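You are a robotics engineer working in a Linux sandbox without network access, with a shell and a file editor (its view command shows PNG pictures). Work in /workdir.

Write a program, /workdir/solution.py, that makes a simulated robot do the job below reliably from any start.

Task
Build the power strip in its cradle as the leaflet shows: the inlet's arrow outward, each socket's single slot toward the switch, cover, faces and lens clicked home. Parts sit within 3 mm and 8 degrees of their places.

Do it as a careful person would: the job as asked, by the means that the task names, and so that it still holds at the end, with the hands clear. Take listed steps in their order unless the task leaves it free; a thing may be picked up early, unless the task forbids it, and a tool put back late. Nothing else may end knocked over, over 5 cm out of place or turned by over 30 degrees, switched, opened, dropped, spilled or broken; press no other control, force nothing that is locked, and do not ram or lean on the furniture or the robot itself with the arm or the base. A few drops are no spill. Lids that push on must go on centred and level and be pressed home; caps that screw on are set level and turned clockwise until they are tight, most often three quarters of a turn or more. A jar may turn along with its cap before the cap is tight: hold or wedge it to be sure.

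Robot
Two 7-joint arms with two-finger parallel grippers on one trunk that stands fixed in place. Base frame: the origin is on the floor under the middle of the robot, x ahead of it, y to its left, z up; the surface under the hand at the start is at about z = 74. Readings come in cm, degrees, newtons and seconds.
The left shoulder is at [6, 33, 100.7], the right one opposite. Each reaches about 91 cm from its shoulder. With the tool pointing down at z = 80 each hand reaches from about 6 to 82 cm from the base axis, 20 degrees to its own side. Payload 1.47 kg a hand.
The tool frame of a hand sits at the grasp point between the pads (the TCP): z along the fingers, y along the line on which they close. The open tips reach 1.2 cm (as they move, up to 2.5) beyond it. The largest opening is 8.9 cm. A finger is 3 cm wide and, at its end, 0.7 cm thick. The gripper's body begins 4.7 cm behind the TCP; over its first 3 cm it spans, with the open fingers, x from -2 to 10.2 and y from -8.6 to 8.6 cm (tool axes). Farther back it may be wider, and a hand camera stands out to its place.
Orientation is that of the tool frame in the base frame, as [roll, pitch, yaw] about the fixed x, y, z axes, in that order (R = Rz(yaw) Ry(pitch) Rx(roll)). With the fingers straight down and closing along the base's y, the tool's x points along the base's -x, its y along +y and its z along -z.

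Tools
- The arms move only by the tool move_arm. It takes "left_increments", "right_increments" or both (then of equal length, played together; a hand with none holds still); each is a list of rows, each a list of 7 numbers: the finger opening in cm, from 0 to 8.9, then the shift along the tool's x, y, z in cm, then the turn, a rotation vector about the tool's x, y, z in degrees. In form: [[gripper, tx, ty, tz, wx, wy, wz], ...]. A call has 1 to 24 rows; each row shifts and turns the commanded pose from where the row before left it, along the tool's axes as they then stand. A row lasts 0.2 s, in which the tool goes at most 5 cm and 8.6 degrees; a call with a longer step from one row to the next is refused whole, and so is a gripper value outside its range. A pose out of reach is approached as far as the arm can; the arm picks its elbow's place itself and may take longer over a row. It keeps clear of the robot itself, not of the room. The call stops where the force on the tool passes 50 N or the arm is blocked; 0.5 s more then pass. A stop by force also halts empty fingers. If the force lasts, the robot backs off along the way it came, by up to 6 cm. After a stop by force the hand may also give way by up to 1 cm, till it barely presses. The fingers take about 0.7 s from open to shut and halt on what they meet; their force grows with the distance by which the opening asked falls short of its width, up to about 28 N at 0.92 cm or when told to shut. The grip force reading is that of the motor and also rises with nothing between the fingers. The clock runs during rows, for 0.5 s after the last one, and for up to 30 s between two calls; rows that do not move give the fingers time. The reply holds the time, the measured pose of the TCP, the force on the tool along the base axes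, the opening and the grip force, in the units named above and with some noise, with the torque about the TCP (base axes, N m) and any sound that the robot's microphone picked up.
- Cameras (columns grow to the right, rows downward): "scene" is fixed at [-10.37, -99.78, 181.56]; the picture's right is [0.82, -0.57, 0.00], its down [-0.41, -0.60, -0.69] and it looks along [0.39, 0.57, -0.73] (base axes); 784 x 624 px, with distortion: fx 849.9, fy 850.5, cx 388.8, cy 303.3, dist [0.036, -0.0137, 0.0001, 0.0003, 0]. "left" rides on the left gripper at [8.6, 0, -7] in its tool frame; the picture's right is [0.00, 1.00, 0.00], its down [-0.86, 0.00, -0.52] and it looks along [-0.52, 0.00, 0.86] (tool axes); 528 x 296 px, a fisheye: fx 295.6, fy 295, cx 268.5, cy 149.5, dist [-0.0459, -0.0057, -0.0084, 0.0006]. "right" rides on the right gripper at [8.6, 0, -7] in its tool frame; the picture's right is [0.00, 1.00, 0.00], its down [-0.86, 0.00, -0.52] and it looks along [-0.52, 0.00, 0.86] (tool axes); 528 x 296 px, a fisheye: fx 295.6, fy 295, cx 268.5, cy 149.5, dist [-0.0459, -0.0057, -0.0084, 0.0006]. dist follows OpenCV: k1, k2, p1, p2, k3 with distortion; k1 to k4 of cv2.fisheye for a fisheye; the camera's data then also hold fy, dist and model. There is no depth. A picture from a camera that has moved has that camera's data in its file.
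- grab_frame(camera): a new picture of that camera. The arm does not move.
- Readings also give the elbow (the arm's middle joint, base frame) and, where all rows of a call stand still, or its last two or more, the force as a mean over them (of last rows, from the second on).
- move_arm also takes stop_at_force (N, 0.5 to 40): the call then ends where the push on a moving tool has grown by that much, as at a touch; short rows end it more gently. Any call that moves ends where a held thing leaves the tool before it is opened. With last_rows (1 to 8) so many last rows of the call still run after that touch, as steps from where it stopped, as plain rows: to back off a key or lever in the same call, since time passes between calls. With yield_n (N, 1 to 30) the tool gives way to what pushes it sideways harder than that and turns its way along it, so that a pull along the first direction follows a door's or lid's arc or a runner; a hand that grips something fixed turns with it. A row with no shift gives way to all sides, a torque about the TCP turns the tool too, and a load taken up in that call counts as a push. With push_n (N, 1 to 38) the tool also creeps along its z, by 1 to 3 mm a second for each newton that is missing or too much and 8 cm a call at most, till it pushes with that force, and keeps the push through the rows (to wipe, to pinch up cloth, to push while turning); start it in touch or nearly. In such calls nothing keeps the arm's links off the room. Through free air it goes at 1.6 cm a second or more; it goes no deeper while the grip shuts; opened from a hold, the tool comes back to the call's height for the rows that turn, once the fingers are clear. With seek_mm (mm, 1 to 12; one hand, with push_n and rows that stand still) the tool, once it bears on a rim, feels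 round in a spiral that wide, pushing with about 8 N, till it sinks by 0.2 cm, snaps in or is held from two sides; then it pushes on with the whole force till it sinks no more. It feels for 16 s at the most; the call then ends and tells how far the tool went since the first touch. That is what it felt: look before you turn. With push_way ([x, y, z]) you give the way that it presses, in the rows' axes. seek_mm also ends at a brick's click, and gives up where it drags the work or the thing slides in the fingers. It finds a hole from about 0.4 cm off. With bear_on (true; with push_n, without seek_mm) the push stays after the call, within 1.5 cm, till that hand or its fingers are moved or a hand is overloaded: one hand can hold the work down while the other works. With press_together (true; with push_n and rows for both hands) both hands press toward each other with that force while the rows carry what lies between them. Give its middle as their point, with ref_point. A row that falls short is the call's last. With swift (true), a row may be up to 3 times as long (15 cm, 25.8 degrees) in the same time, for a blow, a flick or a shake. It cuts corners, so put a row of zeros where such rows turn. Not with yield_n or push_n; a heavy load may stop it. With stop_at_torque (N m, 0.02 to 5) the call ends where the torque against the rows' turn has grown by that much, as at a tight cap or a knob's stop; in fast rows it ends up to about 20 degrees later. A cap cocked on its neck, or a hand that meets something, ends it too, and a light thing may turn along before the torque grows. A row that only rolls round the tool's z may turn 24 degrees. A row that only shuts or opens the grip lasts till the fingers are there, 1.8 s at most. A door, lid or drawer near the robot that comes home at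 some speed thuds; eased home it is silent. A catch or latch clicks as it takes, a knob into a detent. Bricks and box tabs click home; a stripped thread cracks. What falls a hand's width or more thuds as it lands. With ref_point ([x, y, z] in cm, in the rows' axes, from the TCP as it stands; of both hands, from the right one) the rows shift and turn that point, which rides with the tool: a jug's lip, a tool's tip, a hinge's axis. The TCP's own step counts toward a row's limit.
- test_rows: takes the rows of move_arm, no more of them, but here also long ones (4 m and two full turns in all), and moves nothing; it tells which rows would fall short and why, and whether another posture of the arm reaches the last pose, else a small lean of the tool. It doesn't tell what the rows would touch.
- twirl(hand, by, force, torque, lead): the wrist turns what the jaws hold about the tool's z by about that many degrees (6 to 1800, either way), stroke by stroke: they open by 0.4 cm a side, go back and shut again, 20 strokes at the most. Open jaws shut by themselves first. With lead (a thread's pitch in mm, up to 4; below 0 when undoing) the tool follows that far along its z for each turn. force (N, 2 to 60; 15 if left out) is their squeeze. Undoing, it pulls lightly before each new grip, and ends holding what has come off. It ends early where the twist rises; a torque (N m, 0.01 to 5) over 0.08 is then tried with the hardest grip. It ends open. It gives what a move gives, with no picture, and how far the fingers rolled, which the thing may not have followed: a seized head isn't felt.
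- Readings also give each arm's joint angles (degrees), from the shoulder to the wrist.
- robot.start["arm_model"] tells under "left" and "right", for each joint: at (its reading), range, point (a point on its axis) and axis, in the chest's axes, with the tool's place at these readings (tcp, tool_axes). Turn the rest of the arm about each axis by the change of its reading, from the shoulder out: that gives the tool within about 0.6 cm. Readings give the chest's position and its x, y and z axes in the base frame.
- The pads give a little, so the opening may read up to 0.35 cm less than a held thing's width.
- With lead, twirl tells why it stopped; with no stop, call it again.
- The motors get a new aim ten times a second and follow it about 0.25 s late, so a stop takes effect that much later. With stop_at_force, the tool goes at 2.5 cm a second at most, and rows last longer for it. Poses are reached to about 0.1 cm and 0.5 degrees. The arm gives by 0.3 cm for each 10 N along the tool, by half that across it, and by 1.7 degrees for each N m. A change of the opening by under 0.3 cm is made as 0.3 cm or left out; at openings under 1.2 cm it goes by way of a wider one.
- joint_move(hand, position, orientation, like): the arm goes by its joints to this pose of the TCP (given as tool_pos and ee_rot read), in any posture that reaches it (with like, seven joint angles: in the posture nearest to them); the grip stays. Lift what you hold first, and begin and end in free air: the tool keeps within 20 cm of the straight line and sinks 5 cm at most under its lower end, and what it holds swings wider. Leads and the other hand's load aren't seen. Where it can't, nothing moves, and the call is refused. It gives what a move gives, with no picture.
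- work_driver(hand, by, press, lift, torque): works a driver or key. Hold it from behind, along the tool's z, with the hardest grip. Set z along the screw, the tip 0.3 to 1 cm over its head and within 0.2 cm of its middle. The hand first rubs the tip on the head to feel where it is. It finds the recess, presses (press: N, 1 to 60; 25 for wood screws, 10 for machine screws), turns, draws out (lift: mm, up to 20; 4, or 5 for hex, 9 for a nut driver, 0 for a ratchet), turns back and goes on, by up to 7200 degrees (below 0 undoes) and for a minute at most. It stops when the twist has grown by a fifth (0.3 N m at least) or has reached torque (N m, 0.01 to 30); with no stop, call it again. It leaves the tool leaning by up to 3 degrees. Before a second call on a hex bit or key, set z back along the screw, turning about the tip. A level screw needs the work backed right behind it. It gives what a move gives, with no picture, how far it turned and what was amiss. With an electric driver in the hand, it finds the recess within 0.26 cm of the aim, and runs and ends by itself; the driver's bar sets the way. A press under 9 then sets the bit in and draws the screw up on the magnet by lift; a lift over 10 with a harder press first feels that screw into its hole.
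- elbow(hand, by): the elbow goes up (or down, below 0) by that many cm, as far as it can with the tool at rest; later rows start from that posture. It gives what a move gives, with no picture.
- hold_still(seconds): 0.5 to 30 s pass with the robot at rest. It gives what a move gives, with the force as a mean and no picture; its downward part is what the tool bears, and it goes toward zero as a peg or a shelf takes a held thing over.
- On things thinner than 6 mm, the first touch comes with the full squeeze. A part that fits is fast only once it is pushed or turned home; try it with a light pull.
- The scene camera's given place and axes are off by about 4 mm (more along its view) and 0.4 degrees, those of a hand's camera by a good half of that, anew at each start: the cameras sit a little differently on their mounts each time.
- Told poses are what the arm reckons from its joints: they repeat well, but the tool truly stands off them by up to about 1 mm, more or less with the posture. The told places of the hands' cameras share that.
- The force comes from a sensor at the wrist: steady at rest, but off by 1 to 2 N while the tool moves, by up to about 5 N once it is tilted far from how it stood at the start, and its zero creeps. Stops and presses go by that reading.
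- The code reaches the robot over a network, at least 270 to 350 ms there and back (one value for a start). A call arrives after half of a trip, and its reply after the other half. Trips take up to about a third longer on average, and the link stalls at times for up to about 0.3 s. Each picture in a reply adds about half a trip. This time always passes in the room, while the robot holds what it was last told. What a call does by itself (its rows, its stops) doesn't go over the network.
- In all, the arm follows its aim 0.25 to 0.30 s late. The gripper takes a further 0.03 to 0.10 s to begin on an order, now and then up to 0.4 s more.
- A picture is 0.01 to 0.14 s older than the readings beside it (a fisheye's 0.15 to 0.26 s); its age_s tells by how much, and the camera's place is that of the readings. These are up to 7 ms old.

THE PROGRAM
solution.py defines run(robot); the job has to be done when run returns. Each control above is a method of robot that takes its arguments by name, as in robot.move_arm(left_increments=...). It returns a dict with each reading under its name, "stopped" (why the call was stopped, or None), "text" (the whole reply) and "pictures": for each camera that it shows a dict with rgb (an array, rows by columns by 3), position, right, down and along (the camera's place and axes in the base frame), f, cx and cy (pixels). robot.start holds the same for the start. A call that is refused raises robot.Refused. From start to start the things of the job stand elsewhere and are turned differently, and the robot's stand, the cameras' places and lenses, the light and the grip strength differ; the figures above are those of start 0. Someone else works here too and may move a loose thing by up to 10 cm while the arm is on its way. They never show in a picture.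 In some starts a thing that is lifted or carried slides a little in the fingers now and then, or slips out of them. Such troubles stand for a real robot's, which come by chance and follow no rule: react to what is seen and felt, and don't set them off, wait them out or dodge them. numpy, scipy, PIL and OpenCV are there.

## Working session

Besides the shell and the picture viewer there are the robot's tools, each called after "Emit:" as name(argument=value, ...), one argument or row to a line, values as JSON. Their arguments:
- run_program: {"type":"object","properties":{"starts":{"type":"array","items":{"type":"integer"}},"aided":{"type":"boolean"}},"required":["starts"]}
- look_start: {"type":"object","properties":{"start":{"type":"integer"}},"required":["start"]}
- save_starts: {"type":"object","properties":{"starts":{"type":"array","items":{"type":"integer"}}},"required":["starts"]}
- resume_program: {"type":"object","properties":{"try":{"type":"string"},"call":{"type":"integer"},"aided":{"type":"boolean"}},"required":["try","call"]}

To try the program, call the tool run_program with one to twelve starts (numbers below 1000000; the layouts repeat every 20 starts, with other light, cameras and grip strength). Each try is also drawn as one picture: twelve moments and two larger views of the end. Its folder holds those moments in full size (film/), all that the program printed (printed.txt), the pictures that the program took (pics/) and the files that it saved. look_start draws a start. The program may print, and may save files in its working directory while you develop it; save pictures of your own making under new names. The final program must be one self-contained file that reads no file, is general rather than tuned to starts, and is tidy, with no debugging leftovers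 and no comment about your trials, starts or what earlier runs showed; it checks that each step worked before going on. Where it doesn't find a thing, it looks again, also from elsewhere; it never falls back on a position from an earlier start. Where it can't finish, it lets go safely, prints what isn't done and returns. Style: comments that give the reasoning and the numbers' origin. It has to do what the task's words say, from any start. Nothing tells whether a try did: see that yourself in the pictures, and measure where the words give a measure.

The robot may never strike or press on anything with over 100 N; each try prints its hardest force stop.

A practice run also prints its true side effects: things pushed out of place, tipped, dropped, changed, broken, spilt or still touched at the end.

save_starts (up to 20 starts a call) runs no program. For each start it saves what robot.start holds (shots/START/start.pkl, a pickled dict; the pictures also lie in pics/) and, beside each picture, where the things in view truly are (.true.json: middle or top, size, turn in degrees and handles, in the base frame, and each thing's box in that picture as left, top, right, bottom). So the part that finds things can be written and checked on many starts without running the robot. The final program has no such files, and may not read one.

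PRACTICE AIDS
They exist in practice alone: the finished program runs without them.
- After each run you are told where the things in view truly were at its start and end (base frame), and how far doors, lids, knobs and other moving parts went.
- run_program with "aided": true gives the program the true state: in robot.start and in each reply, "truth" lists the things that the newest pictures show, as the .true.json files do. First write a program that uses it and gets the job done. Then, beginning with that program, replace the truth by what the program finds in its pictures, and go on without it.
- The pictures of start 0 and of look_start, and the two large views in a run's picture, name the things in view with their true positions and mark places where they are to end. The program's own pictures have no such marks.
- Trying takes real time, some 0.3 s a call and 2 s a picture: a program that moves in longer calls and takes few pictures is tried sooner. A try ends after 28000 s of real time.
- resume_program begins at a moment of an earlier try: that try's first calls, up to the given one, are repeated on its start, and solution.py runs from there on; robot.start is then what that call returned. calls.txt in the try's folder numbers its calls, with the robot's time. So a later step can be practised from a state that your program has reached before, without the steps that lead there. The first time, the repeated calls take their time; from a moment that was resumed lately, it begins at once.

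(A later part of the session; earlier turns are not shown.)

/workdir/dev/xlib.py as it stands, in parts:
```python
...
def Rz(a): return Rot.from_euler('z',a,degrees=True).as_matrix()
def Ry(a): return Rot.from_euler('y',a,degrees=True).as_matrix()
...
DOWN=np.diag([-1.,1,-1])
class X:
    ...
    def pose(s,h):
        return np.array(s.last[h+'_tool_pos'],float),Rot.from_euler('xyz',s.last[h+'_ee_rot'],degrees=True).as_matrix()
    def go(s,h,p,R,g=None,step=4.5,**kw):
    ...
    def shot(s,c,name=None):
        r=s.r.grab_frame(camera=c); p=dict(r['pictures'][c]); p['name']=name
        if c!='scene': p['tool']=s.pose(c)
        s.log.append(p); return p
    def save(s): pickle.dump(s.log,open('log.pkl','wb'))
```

View /tmp/a.png

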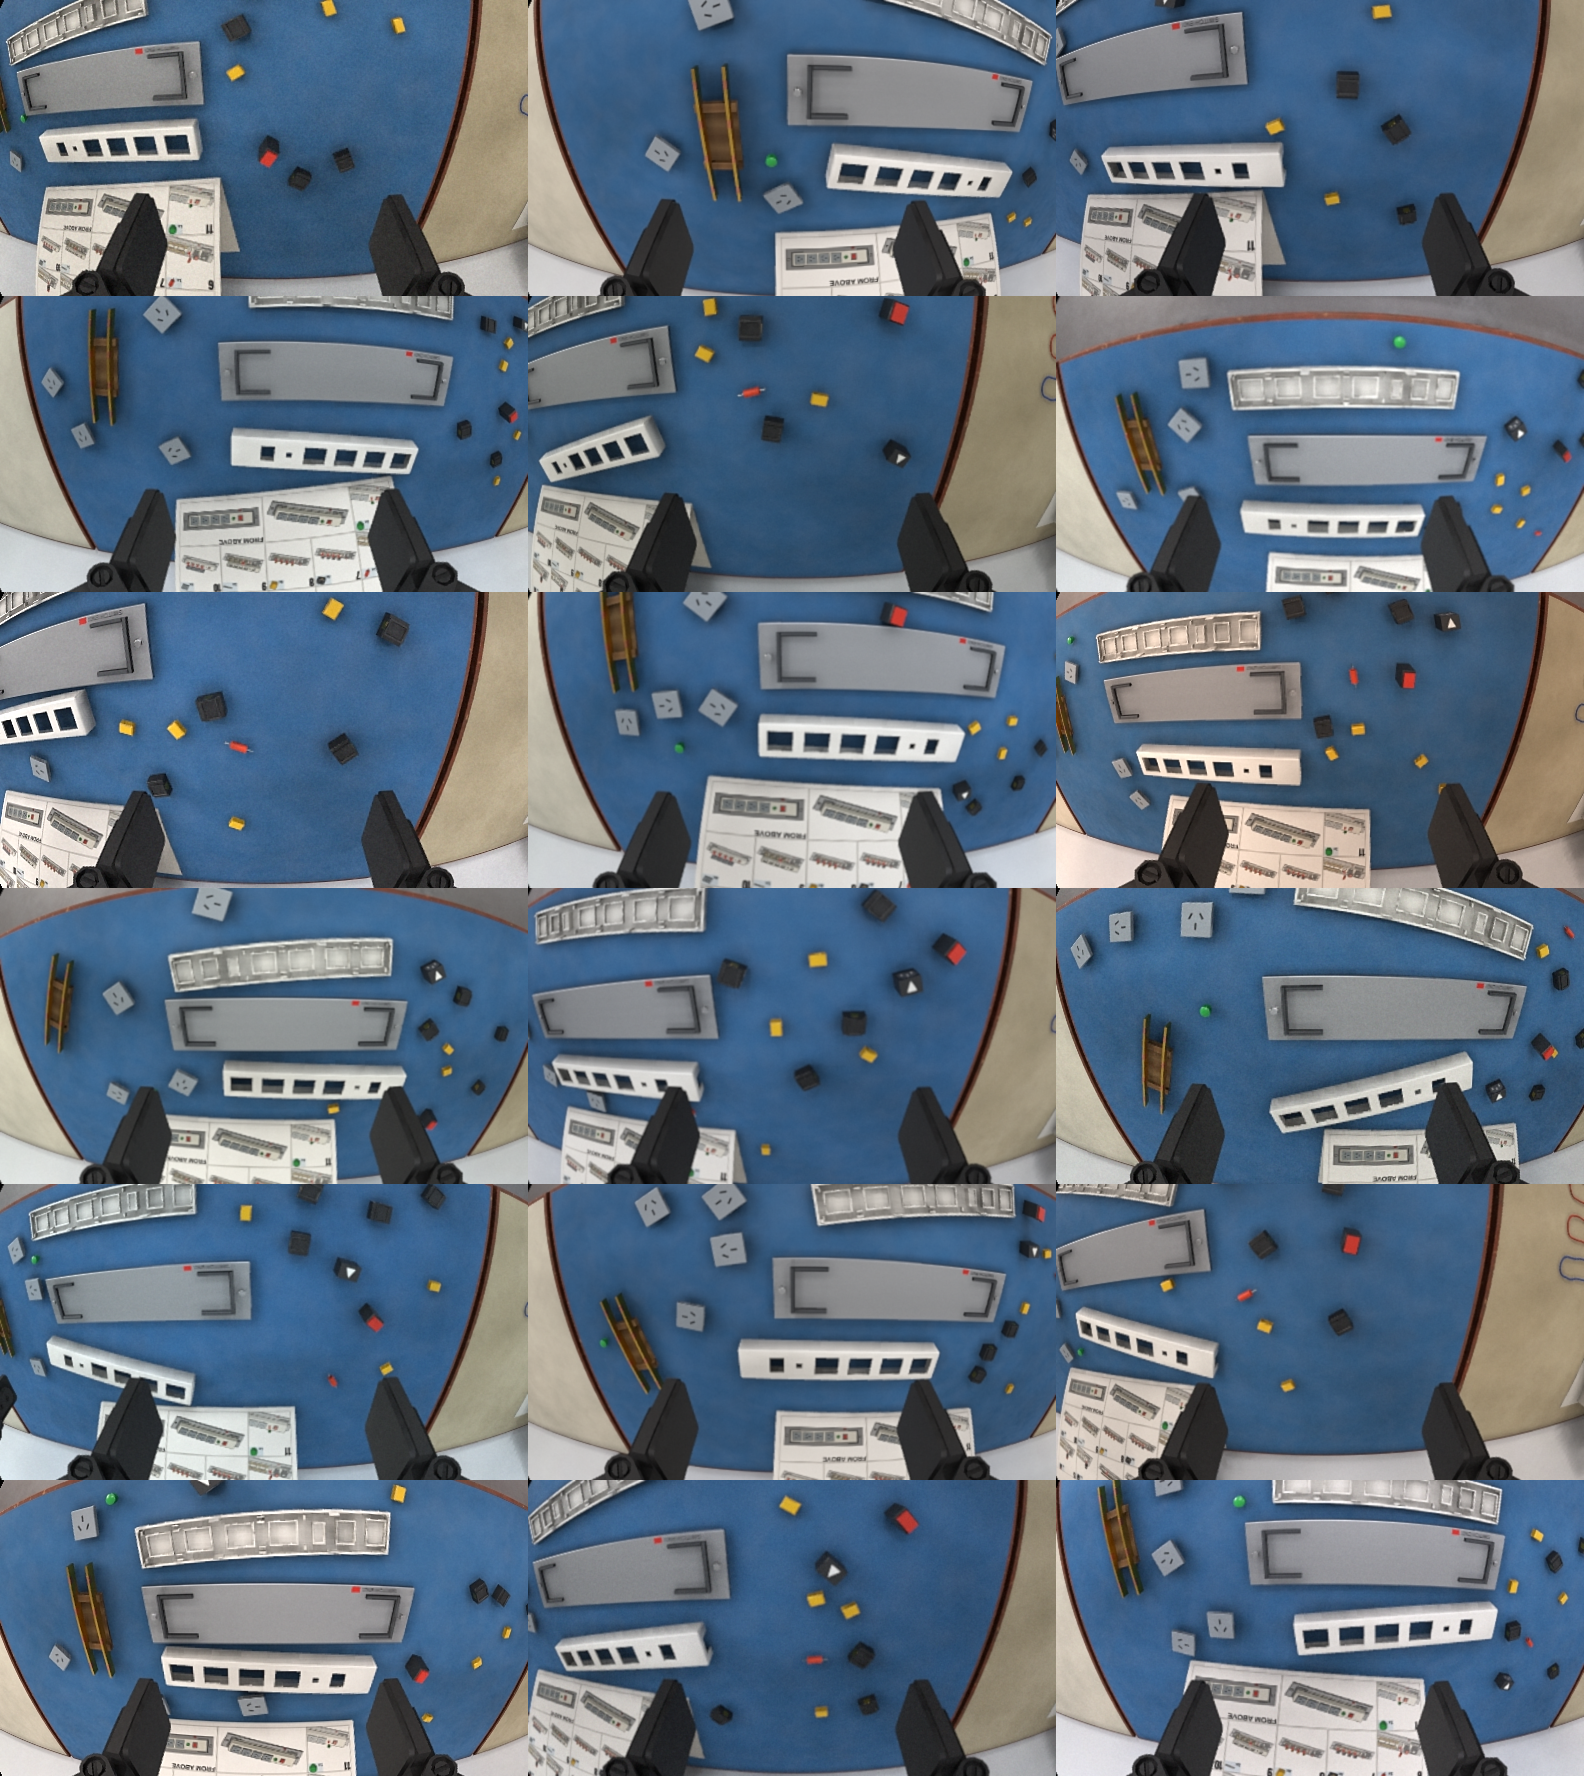

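```bash
cd /workdir; grep -n "^right" runs/003_start0/printed.txt | cut -c1-200 | awk 'NR%3==0' | sed 's/F \[.*J/J/' | head -30; cat >> dev/xlib.py <<'EOF'
class Kin:
    def __init__(s,robot,h):
        m=robot.start['arm_model'][h]; s.at=np.array(m['at']); s.lim=np.array(m['range'])
        A=np.array(robot.start['chest axes'],float).T; o=np.array(robot.start['chest position'])
        s.pt=np.array(m['point'])@A.T+o; s.ax=np.array(m['axis'])@A.T; s.ax/=np.linalg.norm(s.ax,axis=1)[:,None]
        s.p0=A@np.array(m['tcp'])+o; s.R0=A@np.array(m['tool_axes']).T; s.h=h
    def fk(s,q):
        R=np.eye(3);t=np.zeros(3);P=[];A=[]
        M=Rot.from_rotvec(s.ax*np.radians(q-s.at)[:,None]).as_matrix()
        for i in range(7):
            P.append(R@s.pt[i]+t);A.append(R@s.ax[i])
            t=t+R@(s.pt[i]-M[i]@s.pt[i]);R=R@M[i]
        return R@s.p0+t,R@s.R0,np.array(P),np.array(A)
    def ik(s,p,R):
        az=np.degrees(np.arctan2(p[1]-s.pt[0][1],p[0]-s.pt[0][0]))
        q=np.array([az*s.ax[0][2],0,0,100,0,90,0.])
        _,R1,_,A=s.fk(q)
        d=np.degrees(np.arctan2(R[1,1],R[0,1])-np.arctan2(R1[1,1],R1[0,1]))
        q[6]=(d*np.sign(A[6][2])+180)%360-180
        for it in range(60):
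            p1,R1,P,A=s.fk(q)
            e=np.r_[p-p1,30*Rot.from_matrix(R@R1.T).as_rotvec()]
            if np.linalg.norm(e)<0.02: 
                q[6]=(q[6]+180)%360-180; return q
            J=np.vstack([np.cross(A,p1-P).T,30*A.T]); J[:,2]=0
            dq=np.degrees(J.T@np.linalg.solve(J@J.T+1*np.eye(6),e))
            q+=dq*min(1,20/np.abs(dq).max())
        return None
def jm(x,h,p,R):
    k=Kin(x.r,h); q=k.ik(np.array(p,float),R); t=x.last['time_s']
    x.last=x.r.joint_move(hand=h,position=list(map(float,p)),orientation=list(map(float,Rot.from_matrix(R).as_euler('xyz',degrees=True))),like=list(map(float,q)))
    print('JM',h,np.round(q,1),x.last[h+'_joint angles'],np.round(x.pose(h)[0]-p,2),'dt',x.last['time_s']-t,x.last['stopped'])
EOF
cat > dev/e3.py <<'EOF'
def run(robot):
    x=X(robot)
    jm(x,'left',[40,30,100],Rz(90)@DOWN); print(x.last['text'])
    jm(x,'right',[45,-30,100],Rz(90)@DOWN)
    # fingertip extension by touch on bare table
    R=Rz(90)@DOWN
    for g in (8.9,7,5.6,4.2,3,2,1,0):
        x.go('left',[55,26,77.2],R,g); x.go('left',[55,26,77.2],R,g)
        for rep in range(2):
            x.last=robot.move_arm(left_increments=[[g,0,0,0.1,0,0,0]]*24,stop_at_force=3)
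            print('TOUCH',g,x.last['left_gripper_width'],x.last['left_tool_pos'],x.last['left_wrist_force'],x.last['stopped'])
            if x.last['stopped']: break
        if g==3: print(x.last['text'])
        x.shot('left','fing%g'%g)
        x.go('left',[55,26,78],R)
    # other hand's view of the fingers
    x.go('left',[55,14,92],R); 
    x.go('left',[55,8,92],Rz(180)@DOWN)
    x.go('left',[55,8,92],Rz(270)@DOWN)
    Rr=Rz(90)@Ry(-45)@DOWN
    al=Rr@np.array([-0.518,0,0.855])
    x.go('right',np.array([55,8,94])-al*22-Rr@np.array([8.6,0,-7]),Rr)
    for g in (8.9,5.6,3,1.5,0):
        x.go('left',[55,8,92],Rz(270)@DOWN,g);x.go('left',[55,8,92],Rz(270)@DOWN,g)
        p=x.shot('right','other%g'%g); p['other']=x.pose('left'); p['w']=x.last['left_gripper_width']
    x.go('left',[55,8,92],Rz(180)@DOWN,1.5)
    p=x.shot('right','otherside'); p['other']=x.pose('left'); p['w']=x.last['left_gripper_width']
    x.shot('scene')
    x.save()
EOF
cat dev/xlib.py dev/e3.py > solution.py
```

```text
4:right t 6.1 err [-0.03  0.05  0.07] [-0.09  0.1   0.35] J [-127.5, -38.8, 114.3, 112.3, 25.7, 84.5, 151.8] []
7:right t 10.9 err [ 0.07  0.01 -0.06] [-0.   0.2  0.3] J [-116.7, -40.8, 123.3, 111.6, 35.1, 82.5, 167.0] []
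10:right t 16.5 err [ 0.02 -0.07 -0.05] [0.1 0.  0.1] J [-74.6, -38.5, 95.8, 143.3, 56.2, 48.3, 157.9] []
13:right t 21.7 err [-0.05  0.02  0.04] [-0.2 -0.2 -0.1] J [-86.2, -36.1, 79.9, 144.6, 46.5, 53.0, 139.1] []
16:right t 27.9 err [-0.01 -0.02  0.06] [ 0.1 -0.2 -0. ] J [-55.5, -25.5, 87.9, 139.5, 35.9, 47.3, 96.3] []
19:right t 32.9 err [-0.06 -0.02  0.04] [-0.1 -0.3 -0.1] J [-61.2, -20.6, 59.7, 151.0, 26.0, 42.7, 67.1] []
22:right t 39.3 err [0.   0.07 0.06] [-0.09 -0.2  -0.05] J [-151.3, -63.1, 126.8, 57.9, 39.1, 107.4, 164.3] []
25:right t 44.3 err [0.01 0.02 0.05] [0. 0. 0.] J [-143.8, -85.4, 80.0, 38.9, 93.3, 130.8, 176.5] []
28:right t 48.3 err [ 0.01  0.04 -0.09] [0. 0. 0.] J [-110.7, -87.9, 78.7, 73.0, 90.8, 109.8, 175.4] []
31:right t 53.5 err [ 0.05 -0.06 -0.03] [-0.  -0.   0.1] J [-114.2, -92.7, 76.8, 106.5, 89.1, 103.4, 139.8] []
34:right t 58.0 err [-0.02 -0.03 -0.01] [0. 0. 0.] J [-159.0, -82.2, 88.2, 23.7, 87.1, 119.1, 176.5] []
37:right t 61.6 err [-0.01 -0.01  0.1 ] [0. 0. 0.] J [-158.0, -82.1, 88.1, 24.7, 87.0, 119.2, 176.4] []
40:right t 65.3 err [ 0.   -0.05 -0.02] [0. 0. 0.] J [-154.9, -82.3, 87.7, 29.3, 86.7, 118.8, 174.9] []
43:right t 69.3 err [ 0.   -0.01 -0.04] [-0.1  -0.    0.03] J [-143.7, -82.6, 86.6, 39.9, 86.7, 113.6, 175.4] []
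46:right t 75.5 err [ 0.07 -0.05  0.09] [-0.18 -0.    0.22] J [-102.5, -96.8, 88.7, 137.6, 115.3, 83.2, 119.7] []
49:right t 79.5 err [-0.   -0.07  0.12] [ 0.  -0.4  0.3] J [-112.9, -97.6, 86.5, 118.3, 114.7, 80.6, 128.7] []
52:right t 85.5 err [-0.    0.01  0.01] [-0.13 -0.24 -0.15] J [-122.6, -99.0, 82.3, 105.4, 73.1, 79.4, 50.5] []
55:right t 94.9 err [-0.06  0.03  0.02] [ 0.1 -0.2  0.1] J [-111.5, -75.7, 58.5, 121.3, 60.4, 107.7, 118.4] []
```

Emit:
run_program(
  starts=[0],
)

```text
start 0: the program ran to its end; ended at 93 s after 64 calls; force stops 0; side effects: none; picture: runs/004_start0/film.png
truly, at the start (base frame, cm): lower shell middle [40.3, -25.5, 74.9], turned -87.0 degrees; contact rail middle [58.4, -50.0, 75.2], turned -7.0 degrees; contact rail middle [57.9, -53.8, 75.2], turned -7.0 degrees; mains inlet middle [61.4, 33.9, 75.5], turned 78.0 degrees; rocker switch middle [52.7, 10.0, 76.2], turned -101.0 degrees; sleeved resistor middle [67.9, 30.0, 74.5], turned 147.0 degrees; contact block middle [42.5, 17.1, 75.0], turned 23.0 degrees; safety shutter middle [48.5, 39.6, 74.6], turned -105.0 degrees; contact block middle [45.3, -4.8, 75.0], turned 168.0 degrees; safety shutter middle [67.7, 25.3, 74.6], turned 52.0 degrees; contact block middle [75.3, -11.7, 75.0], turned 23.0 degrees; safety shutter middle [43.1, 24.2, 74.6], turned 93.0 degrees; contact block middle [41.3, 8.3, 75.0], turned -60.0 degrees; safety shutter middle [66.9, 20.4, 74.6], turned -70.0 degrees; strip cover middle [67.7, -8.0, 75.5], turned -91.0 degrees; socket face middle [74.0, -33.1, 74.7], turned -24.0 degrees
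truly, at the end (base frame, cm): lower shell middle [40.3, -25.5, 74.9], turned -87.0 degrees; contact rail middle [58.4, -50.0, 75.2], turned -7.0 degrees; contact rail middle [57.9, -53.8, 75.2], turned -7.0 degrees; mains inlet middle [61.4, 33.9, 75.5], turned 78.0 degrees; rocker switch middle [52.7, 10.0, 76.2], turned -101.0 degrees; sleeved resistor middle [67.9, 30.0, 74.5], turned 147.0 degrees; contact block middle [42.5, 17.1, 75.0], turned 23.0 degrees; safety shutter middle [48.5, 39.6, 74.6], turned -105.0 degrees; contact block middle [45.3, -4.8, 75.0], turned 168.0 degrees; safety shutter middle [67.7, 25.3, 74.6], turned 52.0 degrees; contact block middle [75.3, -11.7, 75.0], turned 23.0 degrees; safety shutter middle [43.1, 24.2, 74.6], turned 93.0 degrees; contact block middle [41.3, 8.3, 75.0], turned -60.0 degrees; safety shutter middle [66.9, 20.4, 74.6], turned -70.0 degrees; strip cover middle [67.7, -8.0, 75.5], turned -91.0 degrees; socket face middle [74.0, -33.1, 74.7], turned -24.0 degrees
 22.1 J [5.3, 22.7, 2.7, 122.9, -1.9, 34.2, -80.6] []
left t 59.0 err [-0.02 -0.01 -0.04] [0.3 0.3 0. ] F [0.1, -0.1, -0.2] w 0.0 22.1 J [5.6, 22.8, 2.6, 122.6, -2.2, 35.0, -80.2] []
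TOUCH 0 0.0 [55.0, 25.95, 76.45] [0.3, 0.0, 0.3] stopped in row 9 (left hand): the force on the tool changed by as much as was asked; the commanded pose now lies on the row's line, as far along as the tool got
left t 63.1 err [-0.07  0.09 -0.05] [ 0.  -0.2  0.1] F [-0.1, -0.1, -0.3] w 0.0 22.5 J [5.1, 21.5, 2.9, 123.2, -1.9, 35.2, -80.6] []
left t 65.0 err [ 0.   -0.08  0.05] [-0.   0.1  0.1] F [-0.6, -0.3, -0.9] w 0.0 22.6 J [13.8, 13.2, 8.1, 108.5, -2.1, 58.5, -67.2] []
left t 68.2 err [0.08 0.03 0.12] [-0.  -0.2 -0.2] F [0.1, -0.1, -0.3] w 0.0 22.4 J [26.2, 17.5, 0.9, 102.3, -0.4, 60.0, 27.0] []
left t 71.5 err [-0.05 -0.02 -0.05] [-0.  -0.2  0. ] F [-0.1, -0.2, 0.1] w 0.0 22.9 J [35.5, 17.6, -9.4, 102.6, 3.2, 59.8, 114.9] []
right t 73.9 err [-0.07  0.03 -0.06] [-0.1  0.   0. ] F [-0.7, 0.0, -1.5] w 8.88 0.1 J [12.4, 9.8, 7.1, 109.6, 51.6, 56.1, 80.8] []
left t 75.5 err [-0.06  0.02 -0.03] [-0.1  0.3  0.2] F [-0.2, -0.2, -0.3] w 8.88 0.1 J [35.3, 17.9, -9.3, 102.2, 3.5, 60.5, 114.8] []
left t 76.6 err [ 0.02 -0.04 -0.01] [-0.1  0.3  0.2] F [-0.2, -0.1, -0.3] w 8.88 0.1 J [35.3, 18.1, -9.3, 101.9, 3.5, 60.5, 114.8] []
left t 78.6 err [0.03 0.04 0.06] [-0.  -0.3 -0.3] F [0.0, -0.1, -0.2] w 5.6 0.1 J [35.4, 17.6, -9.4, 102.5, 3.1, 59.8, 114.6] []
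left t 79.7 err [-0.02 -0.07 -0.04] [0.3 0.1 0.2] F [-0.1, -0.1, -0.1] w 5.6 0.1 J [35.5, 18.0, -9.4, 102.0, 3.0, 60.4, 115.3] []
left t 81.2 err [0.03 0.05 0.01] [-0.4 -0.1 -0.3] F [-0.1, -0.1, -0.2] w 3.0 0.1 J [35.1, 17.6, -9.3, 102.6, 3.6, 59.8, 114.2] []
left t 82.3 err [-0.03 -0.01 -0.06] [0.3 0.1 0.2] F [-0.1, -0.2, -0.2] w 3.0 0.0 J [35.5, 18.0, -9.4, 102.1, 3.0, 60.4, 115.3] []
left t 84.4 err [-0.04 -0.03  0.09] [-0.  -0.3 -0.3] F [0.0, -0.2, -0.3] w 1.48 0.0 J [35.4, 17.5, -9.3, 102.7, 3.0, 59.8, 114.7] []
left t 85.4 err [ 0.03  0.07 -0.04] [-0.1  0.4  0.2] F [0.0, -0.4, -0.2] w 1.48 0.0 J [35.1, 18.0, -9.3, 102.0, 3.6, 60.5, 114.7] []
left t 87.5 err [ 0.   -0.07  0.02] [ 0.  -0.3  0.2] F [-0.1, -0.2, -0.2] w 0.0 22.5 J [35.5, 17.6, -9.4, 102.6, 3.1, 59.8, 115.3] []
left t 88.5 err [0.05 0.01 0.  ] [ 0.3  0.1 -0.3] F [0.2, -0.2, -0.3] w 0.0 22.4 J [35.3, 18.0, -9.3, 101.9, 3.0, 60.5, 114.7] []
left t 92.3 err [0.04 0.06 0.02] [-0.   0.  -0.1] F [0.0, -0.4, -0.3] w 1.48 0.0 J [25.1, 17.6, 2.1, 102.3, -0.7, 60.1, 27.3] []
```

```bash
cd /workdir; grep -E "JM|TOUCH" runs/004_start0/printed.txt | cut -c1-150; grep -A26 "TOUCH 3" runs/004_start0/printed.txt | head -30 | cut -c1-250; grep -B2 -A3 "TOUCH 2" runs/004_start0/printed.txt | cut -c1-200;  python3 -c "
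import pickle,cv2,numpy as np,sys
L=pickle.load(open('runs/004_start0/log.pkl','rb'))
print([(i,p['name']) for i,p in enumerate(L)])
im=[(255*(p['rgb']/255.)**.7).astype(np.uint8) for p in L]
def sheet(ids,fn): cv2.imwrite(fn,np.vstack([np.hstack([im[i] for i in ids[k:k+3]]) for k in range(0,len(ids),3)])[...,::-1])
sheet([0,2,3,4,6,7,8,9,10,11,12,13],'/tmp/a.png')
"
```

```text
JM left [  5.  -26.3   0.  136.6   0.   69.7 -85. ] [5.0, -26.4, -0.2, 136.7, 0.2, 69.6, -85.2] [0.01 0.05 0.02] dt 2.2 None
JM right [  4.4 -16.2   0.  128.2  -0.   68.   94.4] [3.1, -16.4, 1.2, 128.4, 0.4, 67.9, 94.2] [-0.04  0.    0.01] dt 2.3999999999999995 None
TOUCH 8.9 8.88 [55.0, 25.96, 75.25] [0.0, -0.3, 0.3] stopped in row 22 (left hand): the force on the tool changed by as much as was asked; the command
TOUCH 7 7.0 [55.06, 25.96, 75.89] [-0.1, -0.2, 0.7] stopped in row 17 (left hand): the force on the tool changed by as much as was asked; the commande
TOUCH 5.6 5.6 [54.98, 25.98, 76.2] [-0.2, 0.1, 0.5] stopped in row 12 (left hand): the force on the tool changed by as much as was asked; the commande
TOUCH 4.2 4.2 [55.01, 25.95, 76.41] [-0.4, -0.1, 1.0] stopped in row 9 (left hand): the force on the tool changed by as much as was asked; the command
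TOUCH 3 3.0 [54.98, 26.0, 76.51] [0.4, 0.0, 0.5] stopped in row 10 (left hand): the force on the tool changed by as much as was asked; the commanded p
TOUCH 2 2.0 [55.02, 26.0, 76.54] [-0.1, 0.0, 0.4] stopped in row 9 (left hand): the force on the tool changed by as much as was asked; the commanded p
TOUCH 1 1.0 [55.09, 26.02, 76.53] [-0.1, 0.0, 0.5] stopped in row 9 (left hand): the force on the tool changed by as much as was asked; the commanded 
TOUCH 0 0.0 [55.0, 25.95, 76.45] [0.3, 0.0, 0.3] stopped in row 9 (left hand): the force on the tool changed by as much as was asked; the commanded po
TOUCH 3 3.0 [54.98, 26.0, 76.51] [0.4, 0.0, 0.5] stopped in row 10 (left hand): the force on the tool changed by as much as was asked; the commanded pose now lies on the row's line, as far along as the tool got
time_s: 41.6
left_tool_pos: [54.98, 26.0, 76.51]
left_ee_rot: [-179.9, 0.0, -90.0]
left_wrist_force: [0.4, 0.0, 0.5]
left_wrist_torque: [0.01, 0.06, 0.0]
left_gripper_width: 3.0
left_grip_force: 0.0
left_joint angles: [5.9, 23.5, 2.3, 123.1, -1.7, 33.3, -80.7]
left_elbow: [22.4, 31.11, 125.5]
right_tool_pos: [44.96, -30.02, 100.0]
right_ee_rot: [-179.9, 0.0, -90.1]
right_wrist_force: [0.0, 0.1, 0.0]
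right_wrist_torque: [-0.01, -0.01, 0.0]
right_gripper_width: 8.88
right_grip_force: 0.0
right_joint angles: [3.0, -16.3, 1.3, 128.3, 0.4, 68.0, 94.1]
right_elbow: [2.8, -33.01, 130.29]
left joints allow a turn about the tool's z of: [130.0, -300.0]
chest position: [-0.01, -0.02, 100.7]
chest axes: [[1.0, 0.0, 0.0], [0.0, 1.0, 0.0], [0.0, 0.0, 1.0]]
stopped in row 10 (left hand): the force on the tool changed by as much as was asked; the commanded pose now lies on the row's line, as far along as the tool got
left t 43.2 err [-0.02  0.01 -0.04] [-0.  -0.2  0. ] F [0.0, 0.0, 0.1] w 3.0 0.0 J [5.7, 21.5, 2.4, 123.1, -1.5, 35.2, -80.8] []
left t 44.2 err [0.06 0.01 0.1 ] [-0.  -0.2  0. ] F [0.3, -0.2, 0.1] w 2.0 0.0 J [5.7, 22.5, 2.4, 123.0, -1.6, 34.3, -80.7] []
left t 45.3 err [-0.05  0.   -0.04] [-0.2  0.5 -0. ] F [0.0, 0.1, 0.1] w 2.0 0.1 J [5.5, 22.9, 2.6, 122.5, -1.3, 35.2, -81.0] []
TOUCH 2 2.0 [55.02, 26.0, 76.54] [-0.1, 0.0, 0.4] stopped in row 9 (left hand): the force on the tool changed by as much as was asked; the commanded pose now lies on the row's line, as far along as the tool got
left t 49.5 err [-0.12  0.01 -0.03] [-0.  -0.2  0. ] F [0.1, 0.0, 0.0] w 2.0 0.1 J [5.6, 21.3, 2.6, 123.3, -1.7, 35.2, -80.6] []
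left t 44.2 err [0.06 0.01 0.1 ] [-0.  -0.2  0. ] F [0.3, -0.2, 0.1] w 2.0 0.0 J [5.7, 22.5, 2.4, 123.0, -1.6, 34.3, -80.7] []
left t 45.3 err [-0.05  0.   -0.04] [-0.2  0.5 -0. ] F [0.0, 0.1, 0.1] w 2.0 0.1 J [5.5, 22.9, 2.6, 122.5, -1.3, 35.2, -81.0] []
TOUCH 2 2.0 [55.02, 26.0, 76.54] [-0.1, 0.0, 0.4] stopped in row 9 (left hand): the force on the tool changed by as much as was asked; the commanded pose now lies on the row's line, as far along as th
left t 49.5 err [-0.12  0.01 -0.03] [-0.  -0.2  0. ] F [0.1, 0.0, 0.0] w 2.0 0.1 J [5.6, 21.3, 2.6, 123.3, -1.7, 35.2, -80.6] []
left t 51.1 err [ 0.   -0.06  0.05] [-0.  -0.2  0. ] F [-0.1, 0.0, 0.1] w 1.0 0.0 J [5.6, 22.5, 2.6, 123.0, -1.8, 34.2, -80.5] []
left t 52.3 err [0.07 0.05 0.03] [0.3 0.2 0. ] F [-0.1, -0.1, 0.2] w 1.0 0.1 J [5.7, 22.8, 2.4, 122.5, -2.1, 35.0, -80.3] []
[(0, 'fing8.9'), (1, 'fing7'), (2, 'fing5.6'), (3, 'fing4.2'), (4, 'fing3'), (5, 'fing2'), (6, 'fing1'), (7, 'fing0'), (8, 'other8.9'), (9, 'other5.6'), (10, 'other3'), (11, 'other1.5'), (12, 'other0'), (13, 'otherside'), (14, None)]
```

View /tmp/a.png

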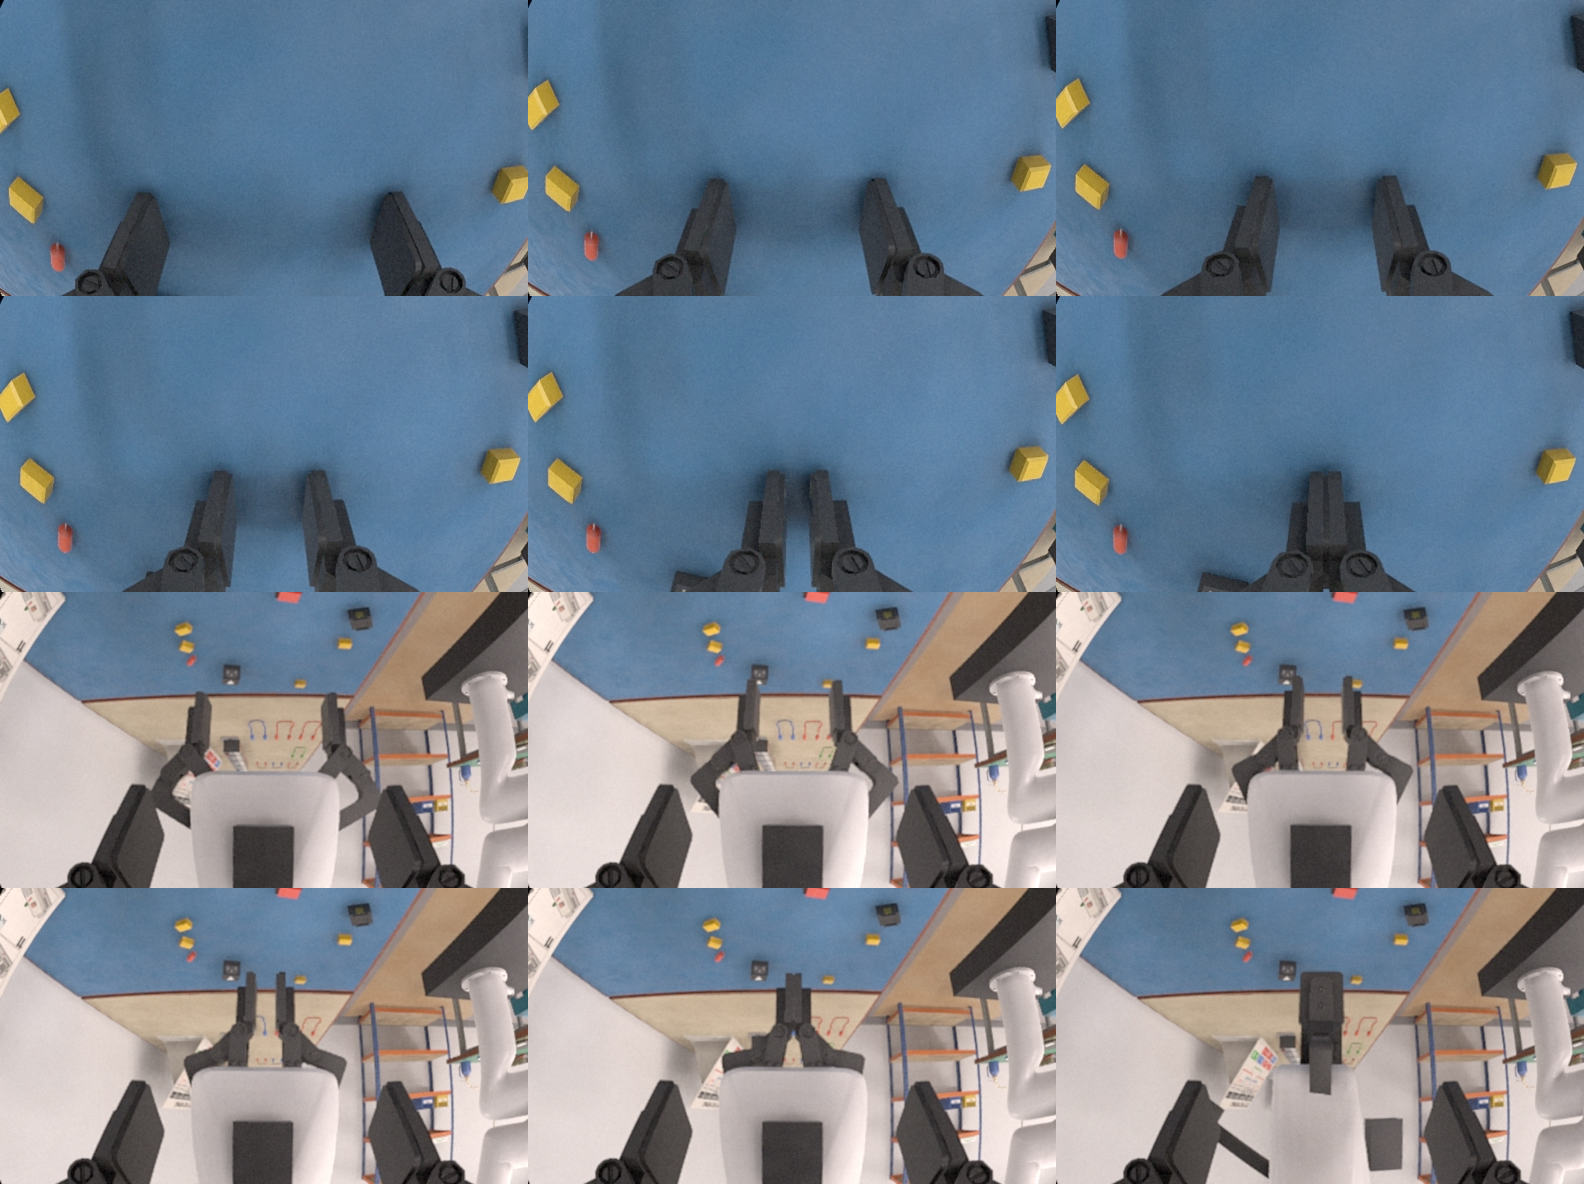

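```bash
cd /workdir; cat > dev/e4.py <<'EOF'
def run(robot):
    x=X(robot); np.set_printoptions(precision=2,suppress=True)
    R=Rz(90)@DOWN; h='left'
    jm(x,h,[55,20,85],R)
    cp=np.array([55,20,85.]); cR=R.copy()
    def rep(tag):
        p,Rm=x.pose(h); print(tag.ljust(26),'t %.1f'%x.last['time_s'],'meas-cmd',p-cp,Rot.from_matrix(Rm@cR.T).as_rotvec(degrees=True),'p',p,x.last[h+'_joint angles'])
    def step(d,w=(0,0,0),n=1,still=0,**kw):
        nonlocal cp,cR
        rows=[[3.]+list(map(float,cR.T@np.array(d)/n))+list(map(float,cR.T@np.array(w)/n))]*n+[[3.,0,0,0,0,0,0]]*still
        cp=cp+d; cR=Rot.from_rotvec(w,degrees=True).as_matrix()@cR
        x.last=robot.move_arm(left_increments=rows,**kw); rep(str(d)+str(w)+str(n)+'/'+str(still))
    rep('jm')
    for i in range(2): x.last=robot.hold_still(seconds=1); rep('hold')
    for i in range(2): step([0,0,0])
    for i in range(5): step([0.03,0,0])
    for i in range(5): step([-0.03,0,0])
    for i in range(4): step([0,0.05,0])
    for i in range(4): step([0,-0.05,0])
    for i in range(2):
        step([0,0,-2]); x.last=robot.hold_still(seconds=1); rep('hold')
    for i in range(4): step([0,0,-0.5],n=4,still=2)
    step([0,0,6],n=2,still=4)
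    step([3,0,0],n=2,still=4);step([-3,0,0],n=2,still=4);step([0,3,0],n=2,still=4);step([0,-3,0],n=2,still=4)
    for i in range(3): step([0,0,0],[0,0,0.2])
    for i in range(3): step([0,0,0],[0,0,-0.2])
    for i in range(3): step([0,0,-1],n=10,stop_at_force=5)
    for i in range(3): step([0,0,-1],n=3,stop_at_force=5)
EOF
cat dev/xlib.py dev/e4.py > solution.py
```

```text
(no output)
```

Emit:
run_program(
  starts=[0],
)

```text
start 0: the program ran to its end; ended at 71 s after 48 calls; force stops 0; side effects: none; picture: runs/005_start0/film.png
truly, at the start (base frame, cm): lower shell middle [40.3, -25.5, 74.9], turned -87.0 degrees; contact rail middle [58.4, -50.0, 75.2], turned -7.0 degrees; contact rail middle [57.9, -53.8, 75.2], turned -7.0 degrees; mains inlet middle [61.4, 33.9, 75.5], turned 78.0 degrees; rocker switch middle [52.7, 10.0, 76.2], turned -101.0 degrees; sleeved resistor middle [67.9, 30.0, 74.5], turned 147.0 degrees; contact block middle [42.5, 17.1, 75.0], turned 23.0 degrees; safety shutter middle [48.5, 39.6, 74.6], turned -105.0 degrees; contact block middle [45.3, -4.8, 75.0], turned 168.0 degrees; safety shutter middle [67.7, 25.3, 74.6], turned 52.0 degrees; contact block middle [75.3, -11.7, 75.0], turned 23.0 degrees; safety shutter middle [43.1, 24.2, 74.6], turned 93.0 degrees; contact block middle [41.3, 8.3, 75.0], turned -60.0 degrees; safety shutter middle [66.9, 20.4, 74.6], turned -70.0 degrees; strip cover middle [67.7, -8.0, 75.5], turned -91.0 degrees; socket face middle [74.0, -33.1, 74.7], turned -24.0 degrees
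truly, at the end (base frame, cm): lower shell middle [40.3, -25.5, 74.9], turned -87.0 degrees; contact rail middle [58.4, -50.0, 75.2], turned -7.0 degrees; contact rail middle [57.9, -53.8, 75.2], turned -7.0 degrees; mains inlet middle [61.4, 33.9, 75.5], turned 78.0 degrees; rocker switch middle [52.7, 10.0, 76.2], turned -101.0 degrees; sleeved resistor middle [67.9, 30.0, 74.5], turned 147.0 degrees; contact block middle [42.5, 17.1, 75.0], turned 23.0 degrees; safety shutter middle [48.5, 39.6, 74.6], turned -105.0 degrees; contact block middle [45.3, -4.8, 75.0], turned 168.0 degrees; safety shutter middle [67.7, 25.3, 74.6], turned 52.0 degrees; contact block middle [75.3, -11.7, 75.0], turned 23.0 degrees; safety shutter middle [43.1, 24.2, 74.6], turned 93.0 degrees; contact block middle [41.3, 8.3, 75.0], turned -60.0 degrees; safety shutter middle [66.9, 20.4, 74.6], turned -70.0 degrees; strip cover middle [67.7, -8.0, 75.5], turned -91.0 degrees; socket face middle [74.0, -33.1, 74.7], turned -24.0 degrees
1.9, -0.5, 119.9, 0.5, 38.1, -75.6]
[0, 0, 6](0, 0, 0)2/4      t 43.7 meas-cmd [ 0.01 -0.06  0.07] [-0.1  0.  -0.1] p [55.01 19.94 85.07] [15.0, 15.4, -0.2, 117.8, 0.2, 46.8, -75.4]
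[3, 0, 0](0, 0, 0)2/4      t 45.7 meas-cmd [-0.01  0.    0.07] [-0.1  0.  -0.1] p [57.99 20.   85.07] [14.3, 20.2, -0.3, 110.8, 0.3, 49.0, -76.3]
[-3, 0, 0](0, 0, 0)2/4     t 47.8 meas-cmd [ 0.01 -0.02  0.08] [-0.1  0.  -0.1] p [55.01 19.98 85.08] [14.7, 15.4, 0.1, 117.9, 0.1, 46.7, -75.3]
[0, 3, 0](0, 0, 0)2/4      t 49.8 meas-cmd [-0.02  0.02  0.14] [-0.1  0.  -0.1] p [54.98 23.02 85.14] [12.3, 14.1, -0.9, 119.5, 0.4, 46.4, -78.9]
[0, -3, 0](0, 0, 0)2/4     t 51.9 meas-cmd [ 0.   -0.02  0.07] [-0.1  0.  -0.1] p [55.   19.98 85.07] [14.5, 15.4, 0.4, 117.9, 0.0, 46.8, -75.3]
[0, 0, 0][0, 0, 0.2]1/0    t 52.9 meas-cmd [ 0.   -0.03  0.08] [-0.1 -0.  -0.3] p [55.   19.97 85.08] [14.5, 15.4, 0.4, 117.9, 0.0, 46.8, -75.3]
[0, 0, 0][0, 0, 0.2]1/0    t 54.0 meas-cmd [ 0.   -0.03  0.08] [-0.1 -0.   0. ] p [55.   19.97 85.08] [14.5, 15.4, 0.3, 117.9, 0.0, 46.8, -74.8]
[0, 0, 0][0, 0, 0.2]1/0    t 55.0 meas-cmd [ 0.   -0.02  0.08] [-0.1 -0.  -0.2] p [55.   19.98 85.08] [14.5, 15.4, 0.3, 117.9, 0.0, 46.8, -74.8]
[0, 0, 0][0, 0, -0.2]1/0   t 56.1 meas-cmd [ 0.   -0.02  0.08] [-0.1 -0.   0. ] p [55.   19.98 85.08] [14.5, 15.4, 0.3, 117.9, 0.0, 46.8, -74.8]
[0, 0, 0][0, 0, -0.2]1/0   t 57.1 meas-cmd [ 0.   -0.02  0.08] [-0.1 -0.   0.2] p [55.   19.98 85.08] [14.5, 15.4, 0.3, 117.9, 0.0, 46.8, -74.8]
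[0, 0, 0][0, 0, -0.2]1/0   t 58.2 meas-cmd [ 0.   -0.02  0.08] [-0.1  0.  -0.1] p [55.   19.98 85.08] [14.4, 15.4, 0.4, 117.9, 0.0, 46.8, -75.2]
[0, 0, -1](0, 0, 0)10/0    t 61.0 meas-cmd [ 0.   -0.02  0.1 ] [-0.1  0.  -0.1] p [55.   19.98 84.1 ] [14.4, 16.3, 0.5, 118.3, 0.0, 45.3, -75.2]
[0, 0, -1](0, 0, 0)10/0    t 63.9 meas-cmd [0.02 0.   0.06] [-0.1  0.  -0.1] p [55.02 20.   83.06] [14.3, 17.4, 0.5, 118.7, -0.1, 43.8, -75.2]
[0, 0, -1](0, 0, 0)10/0    t 66.8 meas-cmd [-0.04  0.03  0.03] [-0.1  0.  -0.1] p [54.96 20.03 82.03] [14.3, 18.5, 0.5, 119.2, -0.1, 42.3, -75.2]
[0, 0, -1](0, 0, 0)3/0     t 68.2 meas-cmd [0.02 0.03 0.05] [-0.1  0.  -0.1] p [55.02 20.03 81.05] [14.2, 19.7, 0.6, 119.4, -0.1, 41.0, -75.2]
[0, 0, -1](0, 0, 0)3/0     t 69.7 meas-cmd [0.03 0.05 0.15] [-0.1  0.  -0.1] p [55.03 20.05 80.15] [14.2, 20.7, 0.6, 119.7, -0.2, 39.6, -75.2]
[0, 0, -1](0, 0, 0)3/0     t 71.1 meas-cmd [-0.01  0.05  0.12] [-0.1  0.  -0.1] p [54.99 20.05 79.12] [14.1, 21.9, 0.7, 119.9, -0.2, 38.2, -75.1]
```

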